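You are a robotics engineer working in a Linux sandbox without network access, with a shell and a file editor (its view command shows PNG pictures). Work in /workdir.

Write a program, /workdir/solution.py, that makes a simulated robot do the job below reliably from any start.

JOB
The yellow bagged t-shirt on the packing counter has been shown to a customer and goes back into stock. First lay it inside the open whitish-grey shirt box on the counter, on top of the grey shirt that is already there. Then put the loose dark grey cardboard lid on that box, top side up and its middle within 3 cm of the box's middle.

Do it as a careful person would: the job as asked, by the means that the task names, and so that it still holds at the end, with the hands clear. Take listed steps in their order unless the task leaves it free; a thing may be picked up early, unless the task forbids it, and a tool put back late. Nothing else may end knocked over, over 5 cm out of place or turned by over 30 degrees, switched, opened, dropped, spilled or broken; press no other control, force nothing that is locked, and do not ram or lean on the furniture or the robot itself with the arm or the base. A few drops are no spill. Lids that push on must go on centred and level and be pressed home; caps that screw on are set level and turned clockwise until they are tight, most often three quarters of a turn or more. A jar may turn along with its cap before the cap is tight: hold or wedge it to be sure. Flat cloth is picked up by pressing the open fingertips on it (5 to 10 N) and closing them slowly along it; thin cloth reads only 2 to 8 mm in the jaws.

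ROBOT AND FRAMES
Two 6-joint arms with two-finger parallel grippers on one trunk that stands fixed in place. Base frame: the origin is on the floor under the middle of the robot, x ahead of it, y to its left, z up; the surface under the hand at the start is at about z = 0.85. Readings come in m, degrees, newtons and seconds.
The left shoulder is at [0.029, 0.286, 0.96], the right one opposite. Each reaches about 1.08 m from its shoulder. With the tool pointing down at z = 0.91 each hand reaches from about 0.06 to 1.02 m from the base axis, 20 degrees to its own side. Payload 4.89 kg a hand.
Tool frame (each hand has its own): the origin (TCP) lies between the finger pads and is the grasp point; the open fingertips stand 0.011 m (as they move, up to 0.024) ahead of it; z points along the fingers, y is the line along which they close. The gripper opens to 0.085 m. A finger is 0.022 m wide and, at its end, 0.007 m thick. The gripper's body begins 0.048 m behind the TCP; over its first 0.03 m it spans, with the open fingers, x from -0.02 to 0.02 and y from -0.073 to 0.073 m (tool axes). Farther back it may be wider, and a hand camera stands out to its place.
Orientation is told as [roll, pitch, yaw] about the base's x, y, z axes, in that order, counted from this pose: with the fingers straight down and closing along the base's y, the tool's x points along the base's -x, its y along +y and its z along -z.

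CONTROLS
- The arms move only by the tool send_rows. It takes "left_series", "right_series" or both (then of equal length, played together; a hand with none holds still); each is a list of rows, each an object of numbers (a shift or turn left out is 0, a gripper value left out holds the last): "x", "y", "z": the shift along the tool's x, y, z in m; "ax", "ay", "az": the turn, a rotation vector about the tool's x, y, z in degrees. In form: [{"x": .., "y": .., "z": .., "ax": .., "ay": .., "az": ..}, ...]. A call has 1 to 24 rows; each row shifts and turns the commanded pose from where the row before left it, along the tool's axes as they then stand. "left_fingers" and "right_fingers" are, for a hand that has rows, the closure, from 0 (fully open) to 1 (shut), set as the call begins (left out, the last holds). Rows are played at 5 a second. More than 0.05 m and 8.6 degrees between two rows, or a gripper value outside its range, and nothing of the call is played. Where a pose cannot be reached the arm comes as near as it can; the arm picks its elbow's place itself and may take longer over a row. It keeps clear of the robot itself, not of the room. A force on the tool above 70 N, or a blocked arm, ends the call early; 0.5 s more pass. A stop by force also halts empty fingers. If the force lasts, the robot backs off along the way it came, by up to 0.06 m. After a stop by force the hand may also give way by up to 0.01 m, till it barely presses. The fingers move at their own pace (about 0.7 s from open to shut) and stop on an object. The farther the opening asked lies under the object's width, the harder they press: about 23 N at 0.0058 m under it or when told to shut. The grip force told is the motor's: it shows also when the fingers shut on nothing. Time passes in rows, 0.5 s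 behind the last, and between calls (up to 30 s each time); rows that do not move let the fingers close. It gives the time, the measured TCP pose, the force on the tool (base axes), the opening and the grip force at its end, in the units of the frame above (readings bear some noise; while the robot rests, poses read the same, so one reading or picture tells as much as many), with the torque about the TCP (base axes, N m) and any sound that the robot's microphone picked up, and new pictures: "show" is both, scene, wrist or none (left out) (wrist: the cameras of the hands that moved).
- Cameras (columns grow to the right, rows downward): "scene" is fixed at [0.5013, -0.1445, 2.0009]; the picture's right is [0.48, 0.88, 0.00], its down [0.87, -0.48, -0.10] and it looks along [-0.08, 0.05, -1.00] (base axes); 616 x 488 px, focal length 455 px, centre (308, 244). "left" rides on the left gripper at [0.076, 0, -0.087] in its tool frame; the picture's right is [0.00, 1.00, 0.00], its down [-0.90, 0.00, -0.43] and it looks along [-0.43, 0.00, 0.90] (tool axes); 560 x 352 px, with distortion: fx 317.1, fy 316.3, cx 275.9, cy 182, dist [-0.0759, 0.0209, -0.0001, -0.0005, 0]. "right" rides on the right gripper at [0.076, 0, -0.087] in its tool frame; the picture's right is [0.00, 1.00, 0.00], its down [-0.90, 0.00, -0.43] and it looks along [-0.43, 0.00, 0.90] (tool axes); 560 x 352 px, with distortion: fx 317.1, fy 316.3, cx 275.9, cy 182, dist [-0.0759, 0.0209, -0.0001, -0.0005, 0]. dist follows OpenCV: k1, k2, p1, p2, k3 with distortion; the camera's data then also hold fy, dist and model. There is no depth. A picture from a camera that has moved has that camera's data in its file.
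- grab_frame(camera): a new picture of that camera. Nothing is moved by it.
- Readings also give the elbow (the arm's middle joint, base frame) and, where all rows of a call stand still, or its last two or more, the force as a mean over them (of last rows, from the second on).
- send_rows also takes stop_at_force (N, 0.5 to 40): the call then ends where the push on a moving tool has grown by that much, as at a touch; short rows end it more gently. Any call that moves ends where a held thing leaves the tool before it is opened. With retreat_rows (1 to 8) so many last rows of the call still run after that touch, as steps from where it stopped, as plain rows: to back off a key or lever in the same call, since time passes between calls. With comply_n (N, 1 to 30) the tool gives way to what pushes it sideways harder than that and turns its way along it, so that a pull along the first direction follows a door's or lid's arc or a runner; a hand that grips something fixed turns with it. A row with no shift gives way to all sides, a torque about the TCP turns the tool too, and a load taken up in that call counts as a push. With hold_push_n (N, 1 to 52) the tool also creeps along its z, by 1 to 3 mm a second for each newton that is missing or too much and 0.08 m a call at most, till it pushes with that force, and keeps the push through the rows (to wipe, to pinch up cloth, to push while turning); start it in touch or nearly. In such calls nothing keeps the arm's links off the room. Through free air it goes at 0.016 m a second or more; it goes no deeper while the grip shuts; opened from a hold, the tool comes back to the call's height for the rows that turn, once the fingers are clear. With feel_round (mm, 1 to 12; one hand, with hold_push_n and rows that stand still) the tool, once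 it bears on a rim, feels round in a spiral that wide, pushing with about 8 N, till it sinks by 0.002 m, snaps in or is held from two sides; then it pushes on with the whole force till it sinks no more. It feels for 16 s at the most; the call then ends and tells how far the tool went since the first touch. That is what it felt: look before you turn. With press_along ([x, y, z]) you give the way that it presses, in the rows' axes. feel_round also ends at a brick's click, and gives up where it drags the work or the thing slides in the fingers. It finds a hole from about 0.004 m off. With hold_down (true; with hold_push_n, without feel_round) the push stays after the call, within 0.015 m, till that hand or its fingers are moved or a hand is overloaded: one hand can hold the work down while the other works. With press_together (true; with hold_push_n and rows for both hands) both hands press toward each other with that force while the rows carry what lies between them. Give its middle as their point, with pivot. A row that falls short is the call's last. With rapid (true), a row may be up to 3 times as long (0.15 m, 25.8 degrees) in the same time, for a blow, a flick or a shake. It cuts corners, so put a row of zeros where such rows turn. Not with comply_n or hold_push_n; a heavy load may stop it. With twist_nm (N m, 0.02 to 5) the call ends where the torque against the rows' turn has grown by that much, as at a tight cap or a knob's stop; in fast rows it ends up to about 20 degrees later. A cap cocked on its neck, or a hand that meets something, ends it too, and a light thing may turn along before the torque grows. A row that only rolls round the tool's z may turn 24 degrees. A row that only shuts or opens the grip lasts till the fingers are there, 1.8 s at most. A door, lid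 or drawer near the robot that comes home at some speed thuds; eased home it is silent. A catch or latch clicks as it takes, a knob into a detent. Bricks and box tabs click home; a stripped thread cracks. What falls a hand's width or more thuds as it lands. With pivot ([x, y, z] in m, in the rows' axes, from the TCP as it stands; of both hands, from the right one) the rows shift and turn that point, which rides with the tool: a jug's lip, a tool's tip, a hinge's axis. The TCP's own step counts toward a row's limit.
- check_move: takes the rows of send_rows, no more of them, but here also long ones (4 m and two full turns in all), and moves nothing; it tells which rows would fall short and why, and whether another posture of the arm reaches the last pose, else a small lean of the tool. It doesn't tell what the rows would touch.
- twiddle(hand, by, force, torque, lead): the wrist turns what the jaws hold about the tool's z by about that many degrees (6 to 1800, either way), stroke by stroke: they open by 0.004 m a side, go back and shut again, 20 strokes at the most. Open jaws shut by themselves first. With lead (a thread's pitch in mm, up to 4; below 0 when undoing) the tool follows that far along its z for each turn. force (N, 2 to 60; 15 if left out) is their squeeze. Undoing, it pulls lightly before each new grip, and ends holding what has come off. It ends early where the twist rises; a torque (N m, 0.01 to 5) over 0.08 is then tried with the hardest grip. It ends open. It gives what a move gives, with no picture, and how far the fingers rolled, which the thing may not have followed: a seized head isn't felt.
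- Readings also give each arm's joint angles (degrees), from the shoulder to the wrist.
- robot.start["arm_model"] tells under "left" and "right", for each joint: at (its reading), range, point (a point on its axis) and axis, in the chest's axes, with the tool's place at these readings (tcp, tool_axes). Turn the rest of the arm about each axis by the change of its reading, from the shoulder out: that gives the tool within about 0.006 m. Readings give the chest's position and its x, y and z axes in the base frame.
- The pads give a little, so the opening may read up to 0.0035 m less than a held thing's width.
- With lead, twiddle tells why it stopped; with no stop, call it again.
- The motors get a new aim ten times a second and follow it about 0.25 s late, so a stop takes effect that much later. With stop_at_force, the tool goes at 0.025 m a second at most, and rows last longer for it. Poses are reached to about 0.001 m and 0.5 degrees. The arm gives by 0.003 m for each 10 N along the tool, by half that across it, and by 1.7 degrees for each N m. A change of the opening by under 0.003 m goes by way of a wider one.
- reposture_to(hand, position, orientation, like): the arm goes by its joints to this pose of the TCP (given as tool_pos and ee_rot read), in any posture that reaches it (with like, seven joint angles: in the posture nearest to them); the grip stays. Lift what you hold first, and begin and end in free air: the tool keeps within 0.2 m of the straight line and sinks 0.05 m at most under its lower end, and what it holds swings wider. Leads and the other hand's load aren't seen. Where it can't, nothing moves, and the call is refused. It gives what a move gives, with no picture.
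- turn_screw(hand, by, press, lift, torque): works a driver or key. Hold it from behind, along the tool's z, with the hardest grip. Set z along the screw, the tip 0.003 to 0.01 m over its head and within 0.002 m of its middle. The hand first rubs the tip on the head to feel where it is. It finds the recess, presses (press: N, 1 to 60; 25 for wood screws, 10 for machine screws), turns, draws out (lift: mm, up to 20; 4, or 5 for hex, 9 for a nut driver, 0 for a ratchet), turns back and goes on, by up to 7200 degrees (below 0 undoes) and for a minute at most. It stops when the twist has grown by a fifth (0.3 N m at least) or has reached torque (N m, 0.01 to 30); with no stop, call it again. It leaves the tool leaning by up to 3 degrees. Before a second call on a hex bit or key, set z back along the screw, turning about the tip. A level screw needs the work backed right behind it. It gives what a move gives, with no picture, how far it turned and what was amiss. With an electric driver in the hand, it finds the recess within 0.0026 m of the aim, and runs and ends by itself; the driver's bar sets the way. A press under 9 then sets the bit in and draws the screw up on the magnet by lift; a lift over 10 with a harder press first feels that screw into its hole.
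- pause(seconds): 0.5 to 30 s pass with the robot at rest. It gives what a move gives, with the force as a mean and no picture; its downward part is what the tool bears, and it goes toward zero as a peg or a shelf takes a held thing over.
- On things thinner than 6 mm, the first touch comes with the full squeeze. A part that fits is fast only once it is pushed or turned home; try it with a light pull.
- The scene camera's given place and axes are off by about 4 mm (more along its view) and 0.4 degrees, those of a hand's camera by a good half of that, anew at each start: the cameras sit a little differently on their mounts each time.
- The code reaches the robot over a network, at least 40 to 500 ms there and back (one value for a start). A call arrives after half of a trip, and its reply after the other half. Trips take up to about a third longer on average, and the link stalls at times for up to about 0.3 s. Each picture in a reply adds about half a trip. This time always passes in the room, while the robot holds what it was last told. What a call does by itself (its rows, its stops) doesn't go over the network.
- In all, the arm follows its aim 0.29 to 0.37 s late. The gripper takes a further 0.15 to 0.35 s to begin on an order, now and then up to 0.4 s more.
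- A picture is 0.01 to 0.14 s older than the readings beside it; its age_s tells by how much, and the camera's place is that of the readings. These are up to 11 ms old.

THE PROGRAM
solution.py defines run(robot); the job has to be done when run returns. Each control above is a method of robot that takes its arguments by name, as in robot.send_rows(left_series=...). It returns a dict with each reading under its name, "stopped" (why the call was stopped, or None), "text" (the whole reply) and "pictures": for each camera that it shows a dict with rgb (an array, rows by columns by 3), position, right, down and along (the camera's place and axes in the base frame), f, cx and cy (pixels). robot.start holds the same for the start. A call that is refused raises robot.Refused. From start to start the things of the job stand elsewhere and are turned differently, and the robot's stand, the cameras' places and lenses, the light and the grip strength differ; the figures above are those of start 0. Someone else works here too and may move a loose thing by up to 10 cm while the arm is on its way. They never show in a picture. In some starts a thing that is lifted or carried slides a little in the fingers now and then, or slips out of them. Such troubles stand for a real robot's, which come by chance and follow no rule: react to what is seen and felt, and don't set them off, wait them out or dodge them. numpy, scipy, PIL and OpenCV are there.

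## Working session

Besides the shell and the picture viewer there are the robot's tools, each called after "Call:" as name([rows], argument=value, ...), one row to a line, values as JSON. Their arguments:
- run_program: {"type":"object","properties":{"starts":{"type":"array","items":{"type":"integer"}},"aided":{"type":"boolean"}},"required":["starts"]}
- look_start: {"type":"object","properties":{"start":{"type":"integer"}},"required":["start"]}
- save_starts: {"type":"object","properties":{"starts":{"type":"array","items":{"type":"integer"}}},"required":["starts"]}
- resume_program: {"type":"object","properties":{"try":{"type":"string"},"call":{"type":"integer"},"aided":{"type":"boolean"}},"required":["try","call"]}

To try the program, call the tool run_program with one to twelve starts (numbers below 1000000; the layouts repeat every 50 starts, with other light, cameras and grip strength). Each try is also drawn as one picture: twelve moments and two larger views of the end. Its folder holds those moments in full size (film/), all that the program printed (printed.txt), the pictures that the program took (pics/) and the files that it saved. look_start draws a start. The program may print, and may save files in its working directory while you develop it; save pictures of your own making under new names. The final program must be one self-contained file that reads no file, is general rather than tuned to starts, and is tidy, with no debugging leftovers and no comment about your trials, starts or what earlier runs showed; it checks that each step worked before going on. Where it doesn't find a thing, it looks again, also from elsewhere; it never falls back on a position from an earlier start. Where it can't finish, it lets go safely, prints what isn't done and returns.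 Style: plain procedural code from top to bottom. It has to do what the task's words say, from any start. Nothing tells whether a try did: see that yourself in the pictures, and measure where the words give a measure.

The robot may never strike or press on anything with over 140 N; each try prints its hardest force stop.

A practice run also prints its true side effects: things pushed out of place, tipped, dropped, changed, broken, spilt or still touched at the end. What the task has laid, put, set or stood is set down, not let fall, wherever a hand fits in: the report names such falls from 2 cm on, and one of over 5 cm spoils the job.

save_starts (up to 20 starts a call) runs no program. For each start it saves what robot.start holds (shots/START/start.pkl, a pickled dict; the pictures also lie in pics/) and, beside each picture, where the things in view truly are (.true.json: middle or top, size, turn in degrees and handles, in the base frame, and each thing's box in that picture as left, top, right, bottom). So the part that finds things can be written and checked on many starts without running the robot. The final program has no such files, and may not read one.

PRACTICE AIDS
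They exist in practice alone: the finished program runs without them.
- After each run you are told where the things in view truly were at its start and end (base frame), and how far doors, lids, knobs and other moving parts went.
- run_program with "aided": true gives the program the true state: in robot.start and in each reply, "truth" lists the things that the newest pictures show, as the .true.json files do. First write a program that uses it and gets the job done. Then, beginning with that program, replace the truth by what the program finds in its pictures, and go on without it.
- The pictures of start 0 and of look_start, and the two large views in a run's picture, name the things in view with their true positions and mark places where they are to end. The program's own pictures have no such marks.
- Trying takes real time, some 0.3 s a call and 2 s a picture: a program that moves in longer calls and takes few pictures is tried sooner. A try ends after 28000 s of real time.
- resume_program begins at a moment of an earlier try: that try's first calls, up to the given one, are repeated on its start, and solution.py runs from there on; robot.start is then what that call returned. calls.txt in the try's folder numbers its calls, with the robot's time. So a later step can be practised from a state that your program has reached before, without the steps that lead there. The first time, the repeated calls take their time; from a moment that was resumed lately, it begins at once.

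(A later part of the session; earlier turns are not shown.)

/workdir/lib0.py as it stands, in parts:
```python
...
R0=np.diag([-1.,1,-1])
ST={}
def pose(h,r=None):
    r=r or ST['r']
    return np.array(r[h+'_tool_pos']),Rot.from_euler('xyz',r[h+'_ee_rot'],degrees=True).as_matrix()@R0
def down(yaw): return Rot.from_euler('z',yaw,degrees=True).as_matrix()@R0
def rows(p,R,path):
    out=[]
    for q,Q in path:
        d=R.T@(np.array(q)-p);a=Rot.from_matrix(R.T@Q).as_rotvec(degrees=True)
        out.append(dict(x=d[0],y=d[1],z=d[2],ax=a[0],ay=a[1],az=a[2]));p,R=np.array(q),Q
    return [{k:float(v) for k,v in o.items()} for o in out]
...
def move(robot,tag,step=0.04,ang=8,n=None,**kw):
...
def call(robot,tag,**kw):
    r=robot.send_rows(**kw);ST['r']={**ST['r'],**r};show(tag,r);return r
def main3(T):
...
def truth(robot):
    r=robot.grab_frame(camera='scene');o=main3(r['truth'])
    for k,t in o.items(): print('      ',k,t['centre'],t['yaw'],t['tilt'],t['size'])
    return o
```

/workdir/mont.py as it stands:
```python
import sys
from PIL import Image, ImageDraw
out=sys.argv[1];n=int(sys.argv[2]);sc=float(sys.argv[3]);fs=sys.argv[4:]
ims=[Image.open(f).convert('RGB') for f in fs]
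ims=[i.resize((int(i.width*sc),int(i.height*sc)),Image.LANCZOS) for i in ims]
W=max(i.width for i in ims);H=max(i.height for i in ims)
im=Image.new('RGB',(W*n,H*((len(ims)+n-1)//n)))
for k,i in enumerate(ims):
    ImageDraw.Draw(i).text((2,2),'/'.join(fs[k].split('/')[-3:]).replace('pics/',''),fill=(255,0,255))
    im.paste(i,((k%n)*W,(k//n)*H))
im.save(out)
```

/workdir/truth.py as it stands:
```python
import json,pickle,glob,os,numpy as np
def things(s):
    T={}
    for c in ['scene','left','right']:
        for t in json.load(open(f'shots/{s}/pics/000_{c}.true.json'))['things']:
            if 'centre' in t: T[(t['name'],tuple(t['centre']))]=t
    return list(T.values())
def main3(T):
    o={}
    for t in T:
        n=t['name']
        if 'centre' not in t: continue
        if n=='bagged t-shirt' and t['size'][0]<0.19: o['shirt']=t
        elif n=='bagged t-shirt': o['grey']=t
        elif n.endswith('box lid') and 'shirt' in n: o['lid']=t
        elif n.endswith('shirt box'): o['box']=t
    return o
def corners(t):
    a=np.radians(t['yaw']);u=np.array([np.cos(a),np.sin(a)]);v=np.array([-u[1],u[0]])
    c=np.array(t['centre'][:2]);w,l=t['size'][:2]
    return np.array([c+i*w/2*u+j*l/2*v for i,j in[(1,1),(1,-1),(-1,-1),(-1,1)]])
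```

```bash
cd /workdir; d=$(ls -d runs/*|tail -1); cat $d/printed.txt | cut -c1-130 | awk '/^\. /{getline;next}1' | grep -v -e '  lid' -e '  box' -e '  grey'
```

```text
above t 2.1 stop None
    left [0.5704, 0.3062, 0.9308] [-0.1, 0.1, 0.0] F [0.2, 0.6, -0.6] T [-0.01, 0.0, 0.03] w 0.0853 0.2
       shirt [0.584, 0.214, 0.863] 90.0 0 [0.177, 0.288, 0.026]
above t 4.5 stop None
    left [0.5817, 0.2125, 0.8957] [0.1, 0.0, 0.0] F [-0.3, -0.6, -0.1] T [0.04, -0.02, 0.02] w 0.0853 0.1
touch t 6.3 stop stopped in row 4 (left hand): the force on the tool changed by as much as was asked; the commanded pose now lies 
    left [0.5841, 0.2145, 0.8867] [0.0, 0.0, 0.0] F [-0.2, -0.3, 0.4] T [-0.02, -0.04, 0.0] w 0.0853 0.7
press t 8.3 stop None
    left [0.5839, 0.2145, 0.8866] [0.0, 0.0, 0.0] F [-1.6, 0.2, 6.8] T [0.0, 0.04, 0.02] w 0.0856 0.1
close t 10.2 stop stopped in row 1 (left hand): the held thing left the tool; the commanded pose is now the measured one
    left [0.5844, 0.2143, 0.8929] [0.0, -0.1, 0.0] F [-0.5, 1.1, 2.0] T [0.0, 0.0, 0.0] w 0.0669 0.7
close t 12.5 stop None
    left [0.5849, 0.2137, 0.8965] [0.0, 0.0, 0.0] F [-0.9, -0.2, 7.0] T [0.03, 0.04, -0.02] w 0.0511 1.0
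close t 14.7 stop stopped in row 2 (left hand): the held thing left the tool; the commanded pose is now the measured one
    left [0.5851, 0.2136, 0.8993] [0.0, -0.1, 0.0] F [0.5, -0.2, 1.3] T [-0.01, 0.0, 0.0] w 0.032 0.0
close t 16.7 stop None
    left [0.5848, 0.2137, 0.9004] [0.0, -0.1, 0.0] F [-1.4, -0.3, 7.9] T [0.03, 0.05, 0.0] w 0.0174 0.0
close t 19.2 stop None
    left [0.5845, 0.2136, 0.9001] [0.0, 0.0, 0.0] F [-0.3, -0.7, 6.2] T [-0.02, 0.01, 0.01] w 0.0 32.7
lift t 20.6 stop stopped in row 3 (left hand): the held thing left the tool; the commanded pose is now the measured one
    left [0.5843, 0.2137, 0.9042] [0.0, 0.1, 0.0] F [-0.7, 0.1, 0.5] T [0.0, 0.04, 0.01] w 0.0 33.8
       shirt [0.585, 0.213, 0.863] 90.0 0 [0.177, 0.288, 0.026]
open t 24.1 stop None
    left [0.5844, 0.2136, 0.9043] [0.0, 0.0, 0.0] F [0.4, 0.2, -0.3] T [-0.01, -0.01, 0.0] w 0.0853 0.0
shut t 26.8 stop None
    left [0.5844, 0.2136, 0.9043] [0.0, 0.0, 0.0] F [0.0, 0.1, -0.3] T [-0.01, 0.02, -0.03] w 0.0002 31.5
above t 28.1 stop None
    left [0.5834, 0.2136, 0.9042] [0.0, 0.0, 0.0] F [-0.2, -0.2, -0.4] T [0.0, 0.0, 0.01] w 0.0002 31.5
touch t 29.8 stop stopped in row 4 (left hand): the force on the tool changed by as much as was asked; the commanded pose now lies
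    left [0.5846, 0.2132, 0.8998] [0.0, 0.0, 0.0] F [0.2, 0.0, 0.7] T [-0.02, -0.03, -0.04] w 0.0002 32.4
press t 31.8 stop None
    left [0.5845, 0.2132, 0.8997] [0.0, 0.0, 0.0] F [-2.0, 0.5, 6.7] T [-0.03, 0.11, 0.04] w 0.0002 33.1
drag t 33.9 stop None
    left [0.5851, 0.2632, 0.8997] [-0.1, -0.1, 0.0] F [0.1, -1.4, 7.5] T [-0.01, 0.09, 0.02] w 0.0002 33.4
       shirt [0.586, 0.262, 0.863] 90.0 0 [0.177, 0.288, 0.026]
turn t 36.6 stop None
    left [0.5848, 0.2636, 0.8997] [-0.2, -0.3, -19.8] F [0.4, -1.2, 7.6] T [-0.02, 0.07, 0.06] w 0.0002 32.6
       shirt [0.587, 0.264, 0.863] 90.0 0 [0.177, 0.288, 0.026]
lift t 38.8 stop None
    left [0.5843, 0.2636, 0.9555] [-0.2, 0.0, -19.9] F [-0.7, 1.0, 0.7] T [0.0, -0.02, -0.01] w 0.0002 31.3
tbl t 40.9 stop None
    left [0.4373, 0.1999, 0.9019] [0.3, -0.3, -0.3] F [-0.6, -0.4, 0.4] T [0.02, 0.0, -0.01] w 0.0002 30.7
tbl touch t 42.3 stop stopped in row 3 (left hand): the force on the tool changed by as much as was asked; the commanded pose now 
    left [0.4387, 0.2, 0.8997] [0.2, -0.2, -0.3] F [-0.1, -0.7, 0.4] T [-0.02, -0.01, -0.01] w 0.0002 31.2
up t 43.6 stop None
    left [0.4407, 0.1996, 0.8997] [-0.1, 0.4, 0.2] F [1.0, -0.3, -0.4] T [0.01, 0.0, -0.05] w 0.0002 30.9
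out t 47.1 stop None
    left [0.3307, 0.2003, 0.898] [0.0, 0.0, 90.2] F [0.1, -0.3, 0.1] T [0.0, 0.0, 0.04] w 0.0002 30.6
PROBE 90 4 t 54.2 stop None
    left [0.4047, 0.2001, 0.8974] [-0.1, 0.0, 90.1] F [-0.2, -1.0, 0.5] T [-0.02, 0.03, 0.04] w 0.0002 30.8
PROBE 90 12 t 61.0 stop None
    left [0.4049, 0.2004, 0.8878] [0.1, 0.0, 90.0] F [0.4, 0.8, 0.3] T [-0.04, 0.03, 0.0] w 0.0002 31.3
PROBE 90 20 t 67.8 stop None
    left [0.4055, 0.1995, 0.879] [0.3, 0.0, 89.9] F [0.2, 0.4, 0.1] T [-0.01, 0.01, -0.04] w 0.0002 31.6
PROBE 90 28 t 73.5 stop stopped in row 10 (left hand): the force on the tool changed by as much as was asked; the commanded pose n
    left [0.3902, 0.2002, 0.8723] [0.1, 0.0, 89.8] F [-0.5, -0.1, 0.3] T [0.0, 0.02, -0.01] w 0.0002 31.1
PROBE 90 36 t 78.4 stop stopped in row 6 (left hand): the force on the tool changed by as much as was asked; the commanded pose no
    left [0.3838, 0.1997, 0.864] [0.2, -0.2, 89.9] F [-0.3, -0.2, -0.2] T [0.02, 0.03, -0.01] w 0.0002 30.9
PROBE 90 42 t 85.5 stop stopped in row 18 (left hand): the force on the tool changed by as much as was asked; the commanded pose n
    left [0.3834, 0.2008, 0.8576] [-0.2, 0.4, 90.0] F [-0.6, 0.7, -1.3] T [0.0, 0.06, -0.02] w 0.0002 31.1
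PROBE 90 48 t 92.3 stop stopped in row 17 (left hand): the force on the tool changed by as much as was asked; the commanded pose n
    left [0.3836, 0.2003, 0.8524] [0.3, 0.3, 90.4] F [-1.4, -0.8, -1.3] T [0.03, 0.0, -0.02] w 0.0002 30.9
PROBE 90 54 t 99.3 stop stopped in row 17 (left hand): the force on the tool changed by as much as was asked; the commanded pose n
    left [0.3833, 0.2006, 0.8456] [0.0, 0.3, 90.0] F [-0.9, 0.2, -1.1] T [-0.03, 0.02, 0.03] w 0.0002 31.0
PROBE 90 60 t 106.1 stop stopped in row 16 (left hand): the force on the tool changed by as much as was asked; the commanded pose 
    left [0.3827, 0.2012, 0.8397] [0.0, 0.3, 90.0] F [-0.7, 0.4, -0.2] T [0.02, 0.02, -0.02] w 0.0002 30.8
out t 112.8 stop None
    left [0.33, 0.1988, 0.8995] [0.4, 0.3, -0.1] F [0.4, 0.1, 0.2] T [-0.01, -0.01, 0.03] w 0.0002 30.5
PROBE 0 4 t 119.6 stop None
    left [0.4043, 0.2002, 0.8966] [0.0, 0.0, 0.4] F [-0.5, 1.1, 0.2] T [-0.02, -0.03, 0.01] w 0.0002 30.9
PROBE 0 20 t 126.9 stop None
    left [0.4047, 0.2, 0.8782] [0.0, 0.0, -0.1] F [0.5, 0.5, -0.3] T [-0.05, -0.01, 0.0] w 0.0002 31.0
PROBE 0 36 t 132.3 stop stopped in row 7 (left hand): the force on the tool changed by as much as was asked; the commanded pose no
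    left [0.385, 0.2002, 0.8635] [0.0, 0.1, 0.0] F [-1.1, -0.4, 1.1] T [0.01, -0.01, 0.02] w 0.0002 30.8
PROBE 0 48 t 139.7 stop stopped in row 18 (left hand): the force on the tool changed by as much as was asked; the commanded pose n
    left [0.3851, 0.2018, 0.8519] [0.0, 0.0, 0.0] F [-1.5, -1.2, 0.0] T [0.02, 0.01, 0.0] w 0.0002 31.3
PROBE 0 60 t 147.2 stop stopped in row 18 (left hand): the force on the tool changed by as much as was asked; the commanded pose n
    left [0.3848, 0.2006, 0.8384] [0.0, 0.0, 0.0] F [-0.5, -0.1, -0.9] T [0.02, 0.01, 0.0] w 0.0002 30.6
```

```bash
cd /workdir; cat >> lib0.py <<'E'
def tip(w): return float(np.interp(w,[0,0.017,0.032,0.051,0.067,0.085],[0.024,0.0244,0.0233,0.0205,0.0169,0.011]))
def hands(c,phi,half,w,lean):
    u=np.array([np.cos(np.radians(phi)),np.sin(np.radians(phi)),0]);o={}
    for h,s in(('left',1),('right',-1)):
        R=Rot.from_euler('xz',[-s*lean,phi-90],degrees=True).as_matrix()@R0
        o[h]=(np.array(c)+s*half*u-R@[0,s*w/2,tip(w)],R)
    return o
def phi_of(t): return (t['yaw'])%180
E
cat lib0.py > solution.py; cat >> solution.py <<'E'
def run(robot):
    ST['r']=robot.start
    o=main3(robot.start['truth'])
    W,LE=0.06,11
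    c=o['shirt']['centre'];ph=phi_of(o['shirt'])
    move(robot,'above',**hands([c[0],c[1],1.0],ph,0.11,W,LE),left_fingers=1-W/0.085,right_fingers=1-W/0.085,show='wrist')
    o=truth(robot);c=o['shirt']['centre'];ph=phi_of(o['shirt'])
    move(robot,'above',**hands([c[0],c[1],0.89],ph,0.10,W,LE))
    r=move(robot,'down',**hands([c[0],c[1],0.86],ph,0.10,W,LE),step=0.004,stop_at_force=3,show='wrist')
    print(r['text'])
    print(hands([c[0],c[1],0.866],ph,0.10,W,LE))
    move(robot,'z',**hands([c[0],c[1],0.866],ph,0.10,W,LE))
    for half in (0.092,0.088,0.086,0.084):
        r=move(robot,f'sq {half}',**hands([c[0],c[1],0.866],ph,half,W,LE),n=4)
    print(r['text'])
    r=call(robot,'press',left_series=[{}]*5,right_series=[{}]*5,hold_push_n=12,press_together=True)
    print(r['text'])
    ser={}
    for h in('left','right'):
        p,R=pose(h);ser[h+'_series']=rows(p,R,[(p+[0,0,0.01*i],R) for i in range(1,13)])
    r=call(robot,'lift',**ser,hold_push_n=12,press_together=True,show='wrist')
    print(r['text'])
    r=robot.pause(seconds=2);print(r['text'])
    truth(robot)
E
```

```text
(no output)
```

Call:
run_program(starts=[29], aided=true)

```text
start 29: the program ran to its end; ended at 22 s after 13 calls; force stops 0; side effects: bagged tee is still touched; picture: runs/005_start29/film.png
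truly, at the start (base frame, m): bagged t-shirt middle [0.585, 0.319, 0.863], turned -92.0 degrees; dark-lidded Brindleshaw shirt box top [0.512, -0.048, 0.853], turned -92.0 degrees; dark-lidded Brindleshaw shirt box lid middle [0.53, -0.37, 0.908], turned 90.0 degrees; dark-lidded Brindleshaw shirt box middle [0.512, -0.048, 0.892], turned -92.0 degrees; black-marked Brivenn t-shirt carton middle [0.53, -0.37, 0.886], turned 90.0 degrees; cash box key middle [0.706, -0.509, 0.886], turned to 0.0 degrees (shut 0.0, open 90.0); cash box lid middle [0.791, -0.51, 0.913], turned to -0.0 degrees (shut 0.0, open 105.0); ink pad middle [0.81, -0.227, 0.858], turned -90.0 degrees; bagged t-shirt middle [0.512, -0.048, 0.867], turned -92.0 degrees; cash box middle [0.79, -0.51, 0.88], turned 90.0 degrees; lid middle [0.85, 0.15, 1.06], turned -90.0 degrees
truly, at the end (base frame, m): bagged t-shirt middle [0.495, 0.324, 0.957], turned -92.0 degrees; dark-lidded Brindleshaw shirt box lid middle [0.53, -0.37, 0.908], turned 90.0 degrees; dark-lidded Brindleshaw shirt box middle [0.512, -0.048, 0.892], turned -92.0 degrees; lid middle [0.85, 0.15, 1.06], turned -90.0 degrees; tumbler middle [0.85, 0.27, 0.896], turned -90.0 degrees; water bottle middle [0.85, 0.15, 0.956], turned -90.0 degrees; handkerchief middle [0.529, 0.632, 0.863]; tabletop ironing board middle [0.53, 0.63, 0.856], turned 90.0 degrees; pen pot middle [0.86, 0.41, 0.899], turned -90.0 degrees; iron cord middle [0.874, 0.525, 0.901]; bagged t-shirt middle [0.512, -0.048, 0.867], turned -92.0 degrees; top packing counter drawer middle [0.563, 0.1, 0.662], slid to 0.0 (shut 0.0, open 0.488); iron middle [0.78, 0.73, 0.934], turned -90.0 degrees; silicone iron rest middle [0.78, 0.73, 0.854], turned 90.0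 degrees
truly, parts that move: cash box key turns from 0 (shut) to 90 (open) degrees: 0 at the start, 0 to 0 on the way, 0 at the end; cash box lid turns from 0 (shut) to 105 (open) degrees: -0 at the start, -0 to -0 on the way, -0 at the end; top packing counter drawer slides from 0 (shut) to 488 (open) mm: 0 at the start, 0 to 0 on the way, 0 at the end
 -0.08]
right_gripper_width: 0.0624
right_finger_force: 6.5
right_joint angles: [41.1, 51.8, 0.0, 54.2, 113.5, 82.3, 43.5]
right_elbow: [0.3073, -0.1949, 1.2228]
left joints allow a turn about the tool's z of: [150.0, -190.0]
right joints allow a turn about the tool's z of: [130.0, -210.0]
chest position: [0.0, -0.0, 0.9599]
chest axes: [[1.0, 0.0, 0.0], [0.0, 1.0, 0.0], [0.0, 0.0, 1.0]]
lift t 19.2 stop None
    left [0.5864, 0.3807, 1.0102] [-11.1, -0.4, -2.1] F [-1.5, 11.3, 0.4] T [0.0, -0.08, -0.13] w 0.0623 6.6
    right [0.5837, 0.2587, 1.0092] [11.0, -0.2, -1.7] F [0.9, -12.0, -1.8] T [-0.11, 0.01, 0.0] w 0.062 5.8
time_s: 19.2
left_tool_pos: [0.5864, 0.3807, 1.0102]
left_ee_rot: [-11.1, -0.4, -2.1]
left_ft_force: [-1.5, 11.3, 0.4]
left_ft_torque: [0.0, -0.08, -0.13]
left_gripper_width: 0.0623
left_finger_force: 6.6
left_joint angles: [-15.5, 5.3, 0.0, 104.0, 106.3, 79.3, -18.0]
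left_elbow: [0.0956, 0.4238, 1.3848]
right_tool_pos: [0.5837, 0.2587, 1.0092]
right_ee_rot: [11.0, -0.2, -1.7]
right_ft_force: [0.9, -12.0, -1.8]
right_ft_torque: [-0.11, 0.01, 0.0]
right_gripper_width: 0.062
right_finger_force: 5.8
right_joint angles: [41.1, 48.4, 0.0, 42.9, 98.9, 82.1, 43.3]
right_elbow: [0.2949, -0.206, 1.2449]
left joints allow a turn about the tool's z of: [150.0, -190.0]
right joints allow a turn about the tool's z of: [130.0, -210.0]
chest position: [0.0, -0.0, 0.9599]
chest axes: [[1.0, 0.0, 0.0], [0.0, 1.0, 0.0], [0.0, 0.0, 1.0]]
time_s: 21.9
left_tool_pos: [0.5863, 0.3806, 1.0103]
left_ee_rot: [-11.1, -0.3, -2.1]
left_ft_force: [-1.3, 12.1, -1.3]
left_mean force: [-0.78, 11.46, -0.47]
left_ft_torque: [0.05, -0.1, -0.14]
left_gripper_width: 0.0623
left_finger_force: 6.7
left_joint angles: [-15.5, 5.4, 0.0, 104.0, 106.3, 79.4, -17.9]
left_elbow: [0.0956, 0.4238, 1.3848]
right_tool_pos: [0.5837, 0.2587, 1.0092]
right_ee_rot: [11.0, -0.2, -1.6]
right_ft_force: [1.0, -12.1, -0.5]
right_mean force: [0.72, -11.42, -1.4]
right_ft_torque: [-0.09, -0.05, -0.01]
right_gripper_width: 0.062
right_finger_force: 5.5
right_joint angles: [41.1, 48.4, 0.0, 42.9, 98.9, 82.1, 43.2]
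right_elbow: [0.2949, -0.206, 1.2449]
chest position: [0.0, -0.0, 0.9599]
chest axes: [[1.0, 0.0, 0.0], [0.0, 1.0, 0.0], [0.0, 0.0, 1.0]]
       shirt [0.495, 0.324, 0.957] -92.0 16 [0.177, 0.288, 0.026]
       lid [0.53, -0.37, 0.908] 90.0 0 [0.236, 0.35, 0.034]
       box [0.512, -0.048, 0.892] -92.0 0 [0.225, 0.339, 0.085]
       grey [0.512, -0.048, 0.867] -92.0 0 [0.201, 0.288, 0.026]
```

```bash
cd /workdir; d=$(ls -d runs/*|tail -1); cat $d/printed.txt | cut -c1-260 | grep -v -e '^left_[tefgj]' -e '^right_[tefgj]' -e '^chest' -e ^time_s | head -60; ls $d/pics
```

```text
above t 3.8 stop None
    left [0.5872, 0.4031, 1.0245] [-11.0, 0.2, -1.9] F [0.8, 0.2, 0.2] T [-0.01, -0.01, 0.0] w 0.0607 0.1
    right [0.5792, 0.235, 1.0217] [10.6, 0.2, -2.1] F [0.2, 0.0, 0.4] T [0.01, 0.0, 0.04] w 0.0605 0.0
       shirt [0.585, 0.319, 0.863] -92.0 0 [0.177, 0.288, 0.026]
       lid [0.53, -0.37, 0.908] 90.0 0 [0.236, 0.35, 0.034]
       box [0.512, -0.048, 0.892] -92.0 0 [0.225, 0.339, 0.085]
       grey [0.512, -0.048, 0.867] -92.0 0 [0.201, 0.288, 0.026]
above t 5.4 stop None
    left [0.5899, 0.3938, 0.916] [-11.1, -0.3, -1.9] F [0.2, -0.2, 0.0] T [0.01, 0.01, -0.01] w 0.0607 0.1
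    right [0.5845, 0.2456, 0.9147] [11.3, 0.0, -2.1] F [-0.1, -0.7, 0.8] T [0.02, 0.0, 0.0] w 0.0605 0.0
down t 7.2 stop stopped in row 6 (left hand): the force on the tool changed by as much as was asked; the commanded pose now lies on the row's line, as far along as the tool got
    left [0.5863, 0.3929, 0.9] [-11.0, -0.3, -1.9] F [0.0, -0.2, -0.2] T [-0.02, 0.0, 0.02] w 0.0607 0.0
    right [0.5845, 0.2455, 0.9014] [11.3, 0.0, -2.1] F [-0.4, -0.1, 0.4] T [-0.02, -0.02, -0.01] w 0.0605 0.1
left joints allow a turn about the tool's z of: [150.0, -190.0]
right joints allow a turn about the tool's z of: [130.0, -210.0]
stopped in row 6 (left hand): the force on the tool changed by as much as was asked; the commanded pose now lies on the row's line, as far along as the tool got
{'left': (array([0.58758523, 0.39303126, 0.88985983]), array([[-9.99390827e-01,  3.42582947e-02, -6.65913790e-03],
       [ 3.48994967e-02,  9.81029203e-01, -1.90692760e-01],
       [-4.33680869e-19, -1.90808995e-01, -9.81627183e-01]])), 'right': (array([0.58241477, 0.24496874, 0.88985983]), array([[-9.99390827e-01,  3.42582947e-02,  6.65913790e-03],
       [ 3.48994967e-02,  9.81029203e-01,  1.90692760e-01],
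       [ 4.33680869e-19,  1.90808995e-01, -9.81627183e-01]]))}
z t 8.2 stop None
    left [0.5888, 0.3933, 0.8891] [-10.8, 0.3, -2.4] F [-1.2, -0.6, -0.4] T [0.02, 0.01, -0.01] w 0.0608 0.1
    right [0.5828, 0.2451, 0.8901] [10.8, -0.2, -1.7] F [0.3, 0.3, -0.1] T [-0.03, 0.04, 0.02] w 0.0605 0.0
sq 0.092 t 9.8 stop None
    left [0.5877, 0.3848, 0.8904] [-11.0, -0.3, -1.9] F [-0.3, 0.9, -1.1] T [-0.02, -0.03, -0.02] w 0.0605 0.0
    right [0.5819, 0.2528, 0.8916] [10.9, -0.2, -1.7] F [-0.3, -0.7, -0.1] T [-0.03, 0.0, -0.02] w 0.0605 0.0
sq 0.088 t 11.3 stop None
    left [0.5863, 0.3813, 0.8897] [-10.8, 0.2, -1.9] F [-0.3, 0.4, 0.4] T [-0.01, -0.01, -0.03] w 0.0605 0.3
    right [0.5834, 0.2561, 0.8893] [11.0, 0.2, -2.2] F [-0.7, 0.6, 0.0] T [-0.01, 0.01, 0.04] w 0.0605 0.1
sq 0.086 t 12.8 stop None
    left [0.5873, 0.3803, 0.8894] [-10.9, 0.4, -1.9] F [-0.5, 6.1, -0.2] T [0.11, 0.04, -0.03] w 0.0614 3.1
    right [0.5825, 0.2573, 0.889] [10.7, 0.2, -2.3] F [0.7, -7.2, 0.2] T [-0.13, -0.04, -0.02] w 0.0609 3.5
sq 0.084 t 14.4 stop None
    left [0.5868, 0.3802, 0.8907] [-10.6, -0.1, -2.0] F [-0.8, 12.8, -0.3] T [0.25, 0.09, -0.09] w 0.0623 7.7
    right [0.584, 0.2587, 0.8901] [10.7, -0.2, -1.8] F [0.1, -12.1, -0.7] T [-0.29, 0.0, -0.08] w 0.0624 7.1
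left joints allow a turn about the tool's z of: [150.0, -190.0]
right joints allow a turn about the tool's z of: [130.0, -210.0]
press t 16.1 stop None
    left [0.587, 0.3804, 0.8907] [-10.7, -0.1, -2.0] F [-1.9, 13.2, -1.8] T [0.25, 0.02, -0.09] w 0.0623 6.3
    right [0.5842, 0.2588, 0.8899] [10.7, -0.2, -1.8] F [0.7, -11.5, -0.2] T [-0.27, -0.01, -0.08] w 0.0624 6.5
left_mean force: [-1.31, 12.48, -0.75]
right_mean force: [1.12, -12.49, -0.12]
left joints allow a turn about the tool's z of: [150.0, -190.0]
right joints allow a turn about the tool's z of: [130.0, -210.0]
lift t 19.2 stop None
    left [0.5864, 0.3807, 1.0102] [-11.1, -0.4, -2.1] F [-1.5, 11.3, 0.4] T [0.0, -0.08, -0.13] w 0.0623 6.6
    right [0.5837, 0.2587, 1.0092] [11.0, -0.2, -1.7] F [0.9, -12.0, -1.8] T [-0.11, 0.01, 0.0] w 0.062 5.8
left joints allow a turn about the tool's z of: [150.0, -190.0]
right joints allow a turn about the tool's z of: [130.0, -210.0]
left_mean force: [-0.78, 11.46, -0.47]
right_mean force: [0.72, -11.42, -1.4]
       shirt [0.495, 0.324, 0.957] -92.0 16 [0.177, 0.288, 0.026]
       lid [0.53, -0.37, 0.908] 90.0 0 [0.236, 0.35, 0.034]
       box [0.512, -0.048, 0.892] -92.0 0 [0.225, 0.339, 0.085]
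       grey [0.512, -0.048, 0.867] -92.0 0 [0.201, 0.288, 0.026]
000_left.json
000_left.png
000_right.json
000_right.png
000_scene.json
000_scene.png
001_left.json
001_left.png
001_right.json
001_right.png
002_scene.json
002_scene.png
004_left.json
004_left.png
004_right.json
004_right.png
013_left.json
013_left.png
013_right.json
013_right.png
016_scene.json
016_scene.png
```

View /workdir/runs/005_start29/film.png

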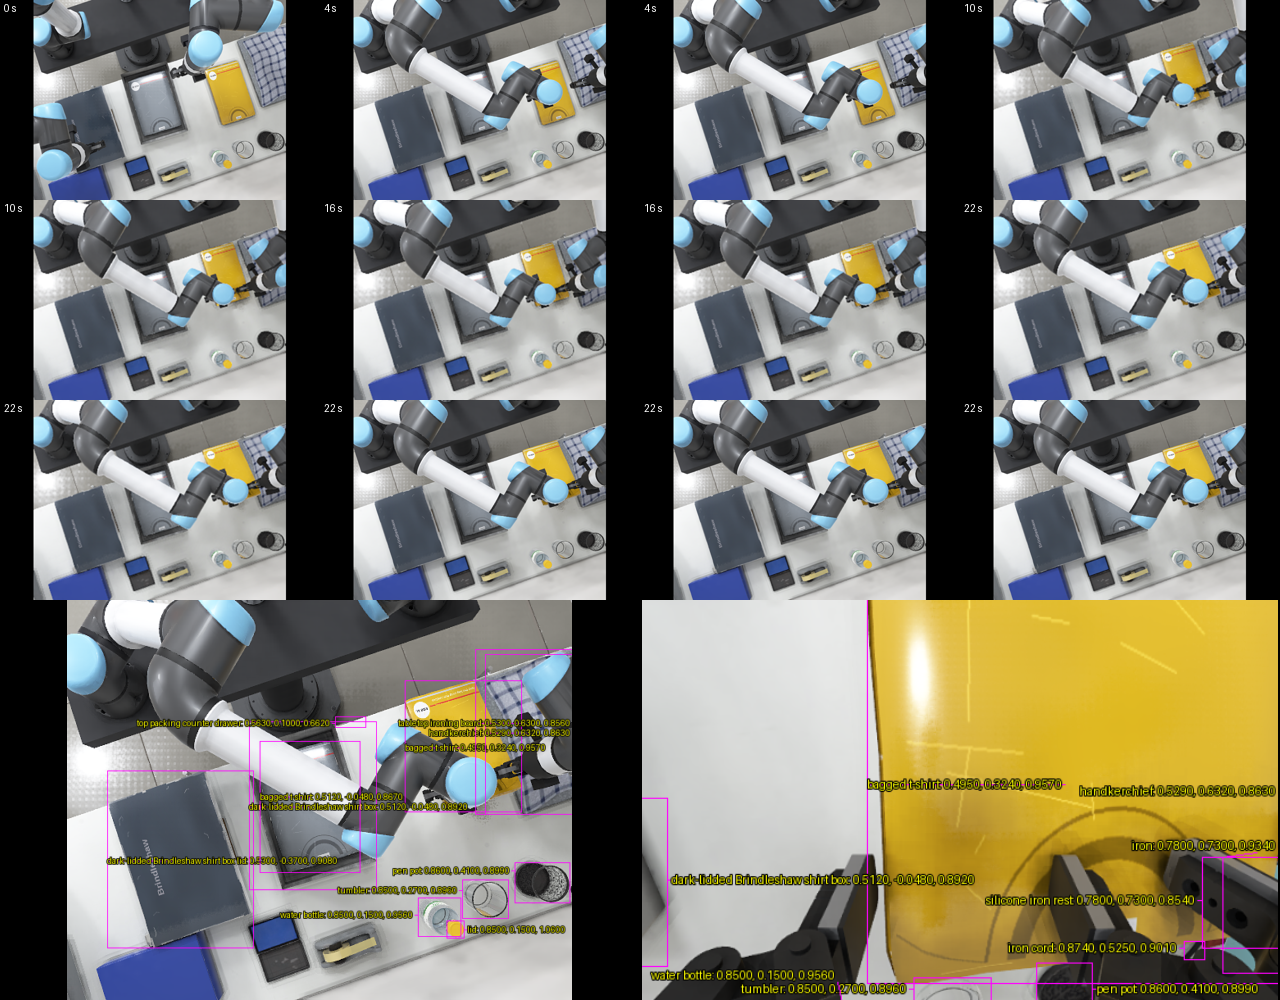

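```bash
cd /workdir; cat lib0.py > solution.py; cat >> solution.py <<'E'
def view(c,yaw,h,back=0.0):
    R=Rot.from_euler('yz',[14,yaw],degrees=True).as_matrix()@R0
    cam=np.array([c[0],c[1],c[2]+h])
    return cam-R@[0.076,0,-0.087],R
def run(robot):
    ST['r']=robot.start
    D=[]
    def rec(r,tag):
        for k,p in r['pictures'].items():
            D.append(dict(tag=tag,cam=k,pic=p,truth=r.get('truth'),read={a:b for a,b in ST['r'].items() if a not in('pictures','truth','text')}))
    PL=([0.33,0.62,1.25],down(0));PR=([0.33,-0.66,1.25],down(0))
    r=move(robot,'park',left=PL,right=PR,show='scene');rec(r,'park')
    o=main3(robot.start['truth']);o.update(main3(r['truth']))
    T=lambda n:[*o[n]['centre'][:2],o[n]['foot_top_z'][1]]
    r=move(robot,'a',left=view(T('shirt'),0,0.38),right=view(T('lid'),0,0.38),show='wrist');rec(r,'a')
    r=move(robot,'b',left=view(T('box'),-80,0.38),right=PR,show='wrist');rec(r,'b')
    r=move(robot,'c',left=view(T('box'),80,0.38),show='wrist');rec(r,'c')
    r=move(robot,'d',left=PL,right=view(T('lid'),-80,0.38),show='wrist');rec(r,'d')
    r=move(robot,'e',right=view(T('box'),-80,0.38),show='wrist');rec(r,'e')
    r=move(robot,'f',right=view(T('box'),80,0.38),show='wrist');rec(r,'f')
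    r=move(robot,'g',right=view(T('lid'),80,0.38),show='wrist');rec(r,'g')
    pickle.dump(dict(D=D,o=o),open('data.pkl','wb'))
E
sed -i 's/^    print(tag.*/    if r["stopped"]: print(tag,r["stopped"])\n    return/' solution.py
```

```text
(no output)
```

Call:
run_program(starts=[0,1,3,5], aided=true)

```text
start 0: the program ran to its end; ended at 32 s after 8 calls; force stops 0; side effects: none; picture: runs/006_start0/film.png
truly, at the start (base frame, m): bagged t-shirt middle [0.451, 0.286, 0.863], turned 89.0 degrees; dark-lidded Brindleshaw shirt box top [0.442, -0.024, 0.853], turned -2.0 degrees; dark-lidded Brindleshaw shirt box lid middle [0.53, -0.37, 0.908], turned 90.0 degrees; dark-lidded Brindleshaw shirt box middle [0.442, -0.024, 0.892], turned -2.0 degrees; lid middle [0.85, 0.15, 1.06], turned -90.0 degrees; bagged t-shirt middle [0.442, -0.024, 0.867], turned -2.0 degrees; water bottle middle [0.85, 0.15, 0.956], turned -90.0 degrees; cash box key middle [0.706, -0.509, 0.886], turned to 0.0 degrees (shut 0.0, open 90.0); cash box lid middle [0.791, -0.51, 0.913], turned to -0.0 degrees (shut 0.0, open 105.0); tumbler middle [0.85, 0.27, 0.896], turned -90.0 degrees; ink pad middle [0.81, -0.215, 0.858], turned -90.0 degrees
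truly, at the end (base frame, m): bagged t-shirt middle [0.451, 0.286, 0.863], turned 89.0 degrees; dark-lidded Brindleshaw shirt box top [0.442, -0.024, 0.853], turned -2.0 degrees; dark-lidded Brindleshaw shirt box lid middle [0.53, -0.37, 0.908], turned 90.0 degrees; dark-lidded Brindleshaw shirt box middle [0.442, -0.024, 0.892], turned -2.0 degrees; cash box key middle [0.706, -0.509, 0.886], turned to 0.0 degrees (shut 0.0, open 90.0); cash box lid middle [0.791, -0.51, 0.913], turned to -0.0 degrees (shut 0.0, open 105.0); handkerchief middle [0.529, 0.632, 0.863]; tabletop ironing board middle [0.53, 0.63, 0.856], turned 90.0 degrees; ink pad middle [0.81, -0.215, 0.858], turned -90.0 degrees
truly, parts that move: cash box key turns from 0 (shut) to 90 (open) degrees: 0 at the start, 0 to 0 on the way, 0 at the end; cash box lid turns from 0 (shut) to 105 (open) degrees: -0 at the start, -0 to -0 on the way, -0 at the end

start 1: the program ran to its end; ended at 29 s after 8 calls; force stops 0; side effects: none; picture: runs/006_start1/film.png
truly, at the start (base frame, m): bagged t-shirt middle [0.455, 0.315, 0.863], turned 95.0 degrees; dark-lidded Brindleshaw shirt box top [0.598, 0.027, 0.853], turned 77.0 degrees; dark-lidded Brindleshaw shirt box lid middle [0.53, -0.32, 0.908], turned 90.0 degrees; dark-lidded Brindleshaw shirt box middle [0.598, 0.027, 0.892], turned 77.0 degrees; black-marked Brivenn t-shirt carton middle [0.53, -0.32, 0.886], turned 90.0 degrees; bagged t-shirt middle [0.598, 0.027, 0.867], turned 77.0 degrees; ink pad middle [0.754, -0.22, 0.858], turned -90.0 degrees; lid middle [0.85, 0.2, 1.06], turned -90.0 degrees; tape dispenser middle [0.86, -0.02, 0.886], turned -90.0 degrees
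truly, at the end (base frame, m): bagged t-shirt middle [0.455, 0.315, 0.863], turned 95.0 degrees; dark-lidded Brindleshaw shirt box top [0.598, 0.027, 0.853], turned 77.0 degrees; dark-lidded Brindleshaw shirt box lid middle [0.53, -0.32, 0.908], turned 90.0 degrees; dark-lidded Brindleshaw shirt box middle [0.598, 0.027, 0.892], turned 77.0 degrees; black-marked Brivenn t-shirt carton middle [0.53, -0.32, 0.886], turned 90.0 degrees; ink pad middle [0.754, -0.22, 0.858], turned -90.0 degrees; cash box key middle [0.706, -0.459, 0.886], turned to 0.0 degrees (shut 0.0, open 90.0); cash box lid middle [0.791, -0.46, 0.913], turned to -0.0 degrees (shut 0.0, open 105.0); handkerchief middle [0.529, 0.682, 0.863]; tabletop ironing board middle [0.53, 0.68, 0.856], turned 90.0 degrees
truly, parts that move: cash box key turns from 0 (shut) to 90 (open) degrees: 0 at the start, 0 to 0 on the way, 0 at the end; cash box lid turns from 0 (shut) to 105 (open) degrees: -0 at the start, -0 to -0 on the way, -0 at the end; shop scale tare button slides from 0 (shut) to 2 (open) mm: -0 at the start, -0 to -0 on the way, -0 at the end

start 3: the program ran to its end; ended at 25 s after 8 calls; force stops 0; side effects: none; picture: runs/006_start3/film.png
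truly, at the start (base frame, m): bagged t-shirt middle [0.541, 0.28, 0.863], turned 90.0 degrees; dark-lidded Brindleshaw shirt box top [0.659, 0.008, 0.853], turned 75.0 degrees; dark-lidded Brindleshaw shirt box lid middle [0.58, -0.37, 0.908], turned 90.0 degrees; dark-lidded Brindleshaw shirt box middle [0.659, 0.008, 0.892], turned 75.0 degrees; bagged t-shirt middle [0.659, 0.008, 0.867], turned 75.0 degrees; lid middle [0.9, 0.15, 1.06], turned -90.0 degrees; ink pad middle [0.831, -0.27, 0.858], turned -90.0 degrees
truly, at the end (base frame, m): bagged t-shirt middle [0.541, 0.28, 0.863], turned 90.0 degrees; dark-lidded Brindleshaw shirt box top [0.659, 0.008, 0.853], turned 75.0 degrees; dark-lidded Brindleshaw shirt box lid middle [0.58, -0.37, 0.908], turned 90.0 degrees; dark-lidded Brindleshaw shirt box middle [0.659, 0.008, 0.892], turned 75.0 degrees; cash box key middle [0.756, -0.509, 0.886], turned to 0.0 degrees (shut 0.0, open 90.0); ink pad middle [0.831, -0.27, 0.858], turned -90.0 degrees; cash box lid middle [0.841, -0.51, 0.913], turned to -0.0 degrees (shut 0.0, open 105.0)
truly, parts that move: cash box key turns from 0 (shut) to 90 (open) degrees: 0 at the start, 0 to 0 on the way, 0 at the end; cash box lid turns from 0 (shut) to 105 (open) degrees: -0 at the start, -0 to -0 on the way, -0 at the end

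start 5: the program ran to its end; ended at 28 s after 8 calls; force stops 0; side effects: none; picture: runs/006_start5/film.png
truly, at the start (base frame, m): bagged t-shirt middle [0.605, 0.229, 0.863], turned 86.0 degrees; dark-lidded Brindleshaw shirt box top [0.611, 0.0, 0.853], turned 90.0 degrees; dark-lidded Brindleshaw shirt box lid middle [0.53, -0.32, 0.908], turned 90.0 degrees; dark-lidded Brindleshaw shirt box middle [0.611, 0.0, 0.892], turned 90.0 degrees; water bottle middle [0.85, 0.2, 0.956], turned -90.0 degrees; bagged t-shirt middle [0.611, 0.0, 0.867], turned 90.0 degrees; tumbler middle [0.85, 0.32, 0.896], turned -90.0 degrees; pen pot middle [0.86, 0.46, 0.899], turned -90.0 degrees; cash box key middle [0.706, -0.459, 0.886], turned to 0.0 degrees (shut 0.0, open 90.0); tape dispenser middle [0.86, -0.02, 0.886], turned -90.0 degrees
truly, at the end (base frame, m): bagged t-shirt middle [0.605, 0.229, 0.863], turned 86.0 degrees; dark-lidded Brindleshaw shirt box top [0.611, 0.0, 0.853], turned 90.0 degrees; dark-lidded Brindleshaw shirt box lid middle [0.53, -0.32, 0.908], turned 90.0 degrees; dark-lidded Brindleshaw shirt box middle [0.611, 0.0, 0.892], turned 90.0 degrees; cash box key middle [0.706, -0.459, 0.886], turned to 0.0 degrees (shut 0.0, open 90.0); cash box lid middle [0.791, -0.46, 0.913], turned to -0.0 degrees (shut 0.0, open 105.0); bagged t-shirt middle [0.611, 0.0, 0.867], turned 90.0 degrees; handkerchief middle [0.529, 0.682, 0.863]; tabletop ironing board middle [0.53, 0.68, 0.856], turned 90.0 degrees
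truly, parts that move: cash box key turns from 0 (shut) to 90 (open) degrees: 0 at the start, 0 to 0 on the way, 0 at the end; cash box lid turns from 0 (shut) to 105 (open) degrees: -0 at the start, -0 to -0 on the way, -0 at the end; shop scale tare button slides from 0 (shut) to 2 (open) mm: -0 at the start, -0 to -0 on the way, -0 at the end
```

```bash
cd /workdir; ls runs/006_start0 runs/006_start0/pics; python3 mont.py pics/a.png 2 1.3 $(ls runs/006_start1/pics/*.png | grep -v 000_ | grep -v scene| sed -n '1,3p;6,8p')
```

```text
runs/006_start0:
calls.txt
data.pkl
film
film.png
pics
printed.txt
solution.py

runs/006_start0/pics:
000_left.json
000_left.png
000_right.json
000_right.png
000_scene.json
000_scene.png
001_scene.json
001_scene.png
002_left.json
002_left.png
002_right.json
002_right.png
003_left.json
003_left.png
003_right.json
003_right.png
005_left.json
005_left.png
006_left.json
006_left.png
006_right.json
006_right.png
008_right.json
008_right.png
009_right.json
009_right.png
011_right.json
011_right.png
```

View /workdir/pics/a.png

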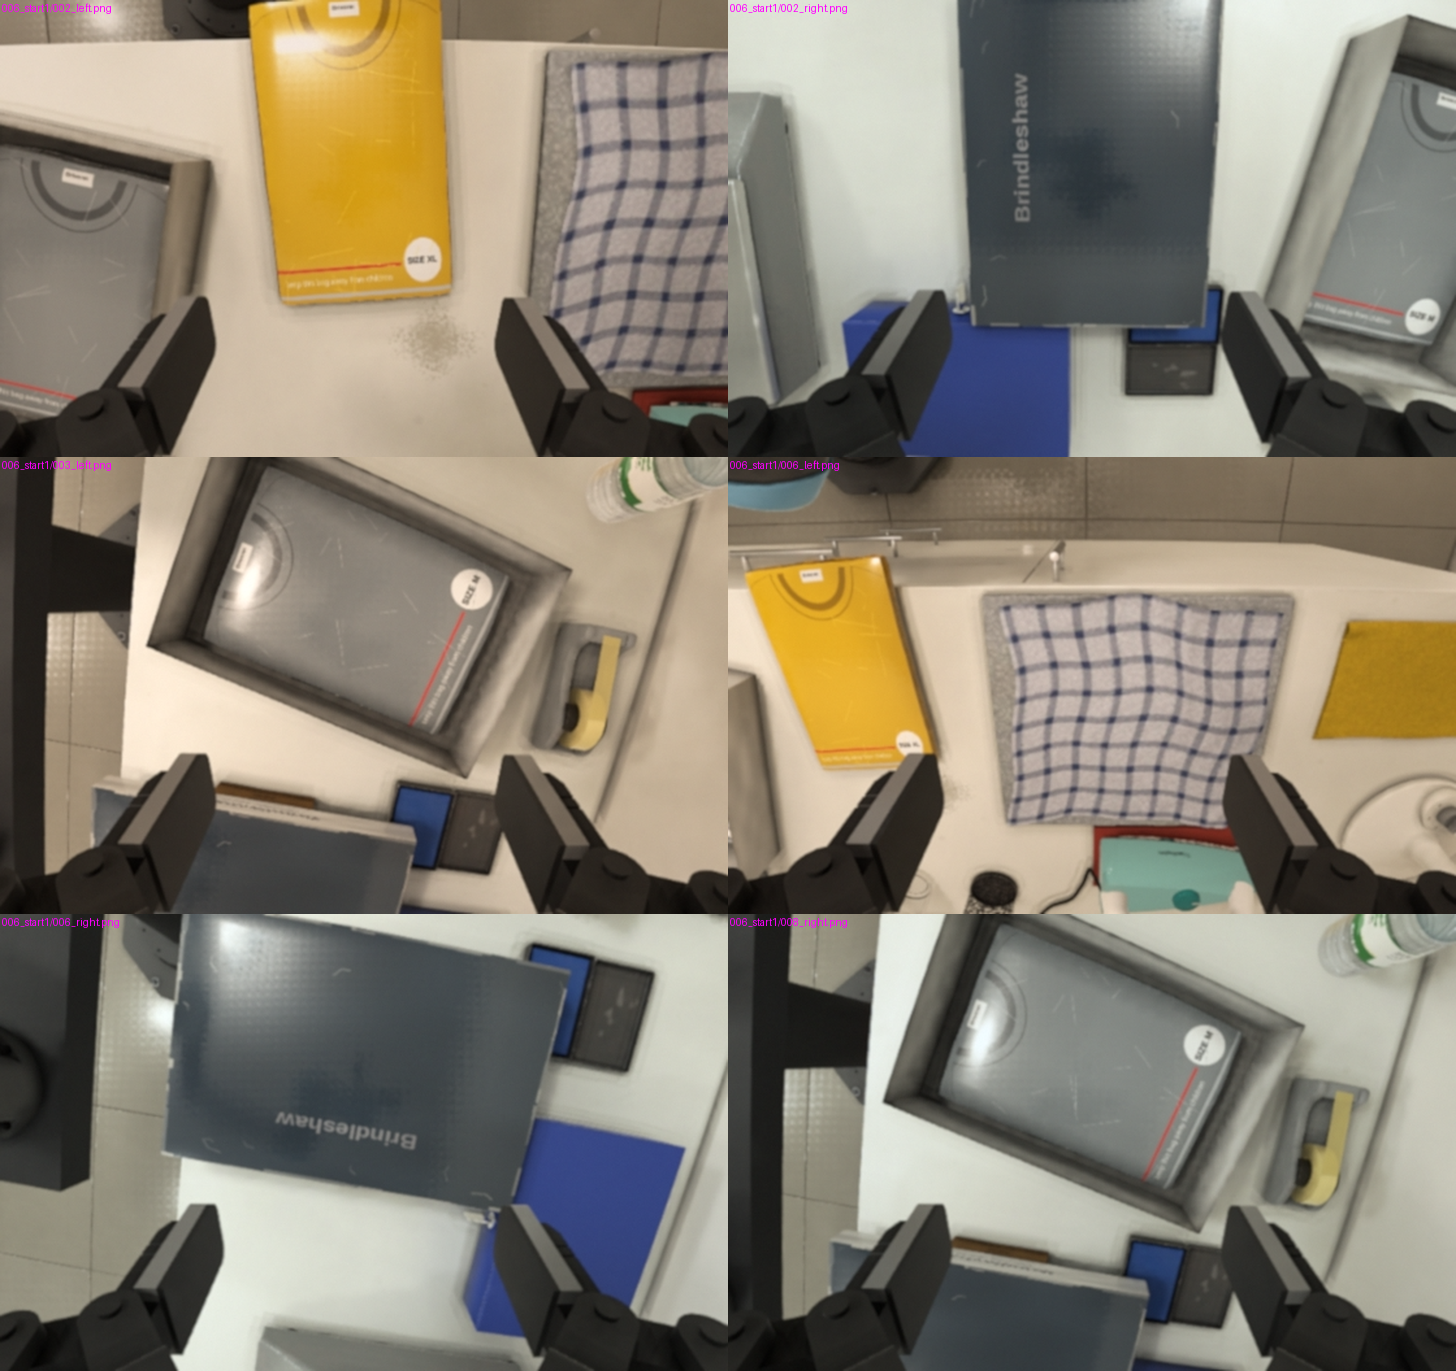

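```bash
cd /workdir; cat > vis0.py <<'E'
import numpy as np, cv2, pickle
from truth import *
def project(pic,P):
    d=np.asarray(P,float)-pic['position']
    z=d@pic['along'];x=d@pic['right']/z;y=d@pic['down']/z
    if 'dist' in pic:
        k1,k2,p1,p2,k3=pic['dist'];r=x*x+y*y;g=1+r*(k1+r*(k2+r*k3))
        x,y=x*g+2*p1*x*y+p2*(r+2*x*x),y*g+p1*(r+2*y*y)+2*p2*x*y
    return np.stack([pic['f']*x+pic['cx'],pic.get('fy',pic['f'])*y+pic['cy']],-1)
def rect(pic,t,z,res=0.0005,m=0.03):
    a=np.radians(t['yaw']);u=np.array([np.cos(a),np.sin(a),0]);v=np.array([-u[1],u[0],0])
    w,l=t['size'][:2]
    U=np.arange(-w/2-m,w/2+m+1e-9,res);V=np.arange(-l/2-m,l/2+m+1e-9,res)
    P=np.array([*t['centre'][:2],z])+U[:,None,None]*u+V[None,:,None]*v
    q=project(pic,P).astype(np.float32)
    im=cv2.remap(pic['rgb'],q[...,0],q[...,1],cv2.INTER_CUBIC)
    k=int(m/res)
    for r_ in (k,im.shape[0]-1-k): im[r_,::12]=(255,0,0)
    for r_ in (k,im.shape[1]-1-k): im[::12,r_]=(255,0,0)
    return im
E
python3 - <<'E'
from vis0 import *
ims=[]
for s,tag,cam,n in[(1,'b','left','box'),(5,'f','right','box'),(0,'c','left','box'),(3,'park','scene','box')]:
    d=pickle.load(open(f'runs/006_start{s}/data.pkl','rb'))
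    e=[x for x in d['D'] if x['tag']==tag and x['cam']==cam][0]
    ims.append(rect(e['pic'],d['o'][n],d['o'][n]['foot_top_z'][1]))
im=np.vstack([np.hstack(ims[:2]),np.hstack(ims[2:])])
cv2.imwrite('pics/a.png',im[...,::-1])
E
```

```text
(no output)
```

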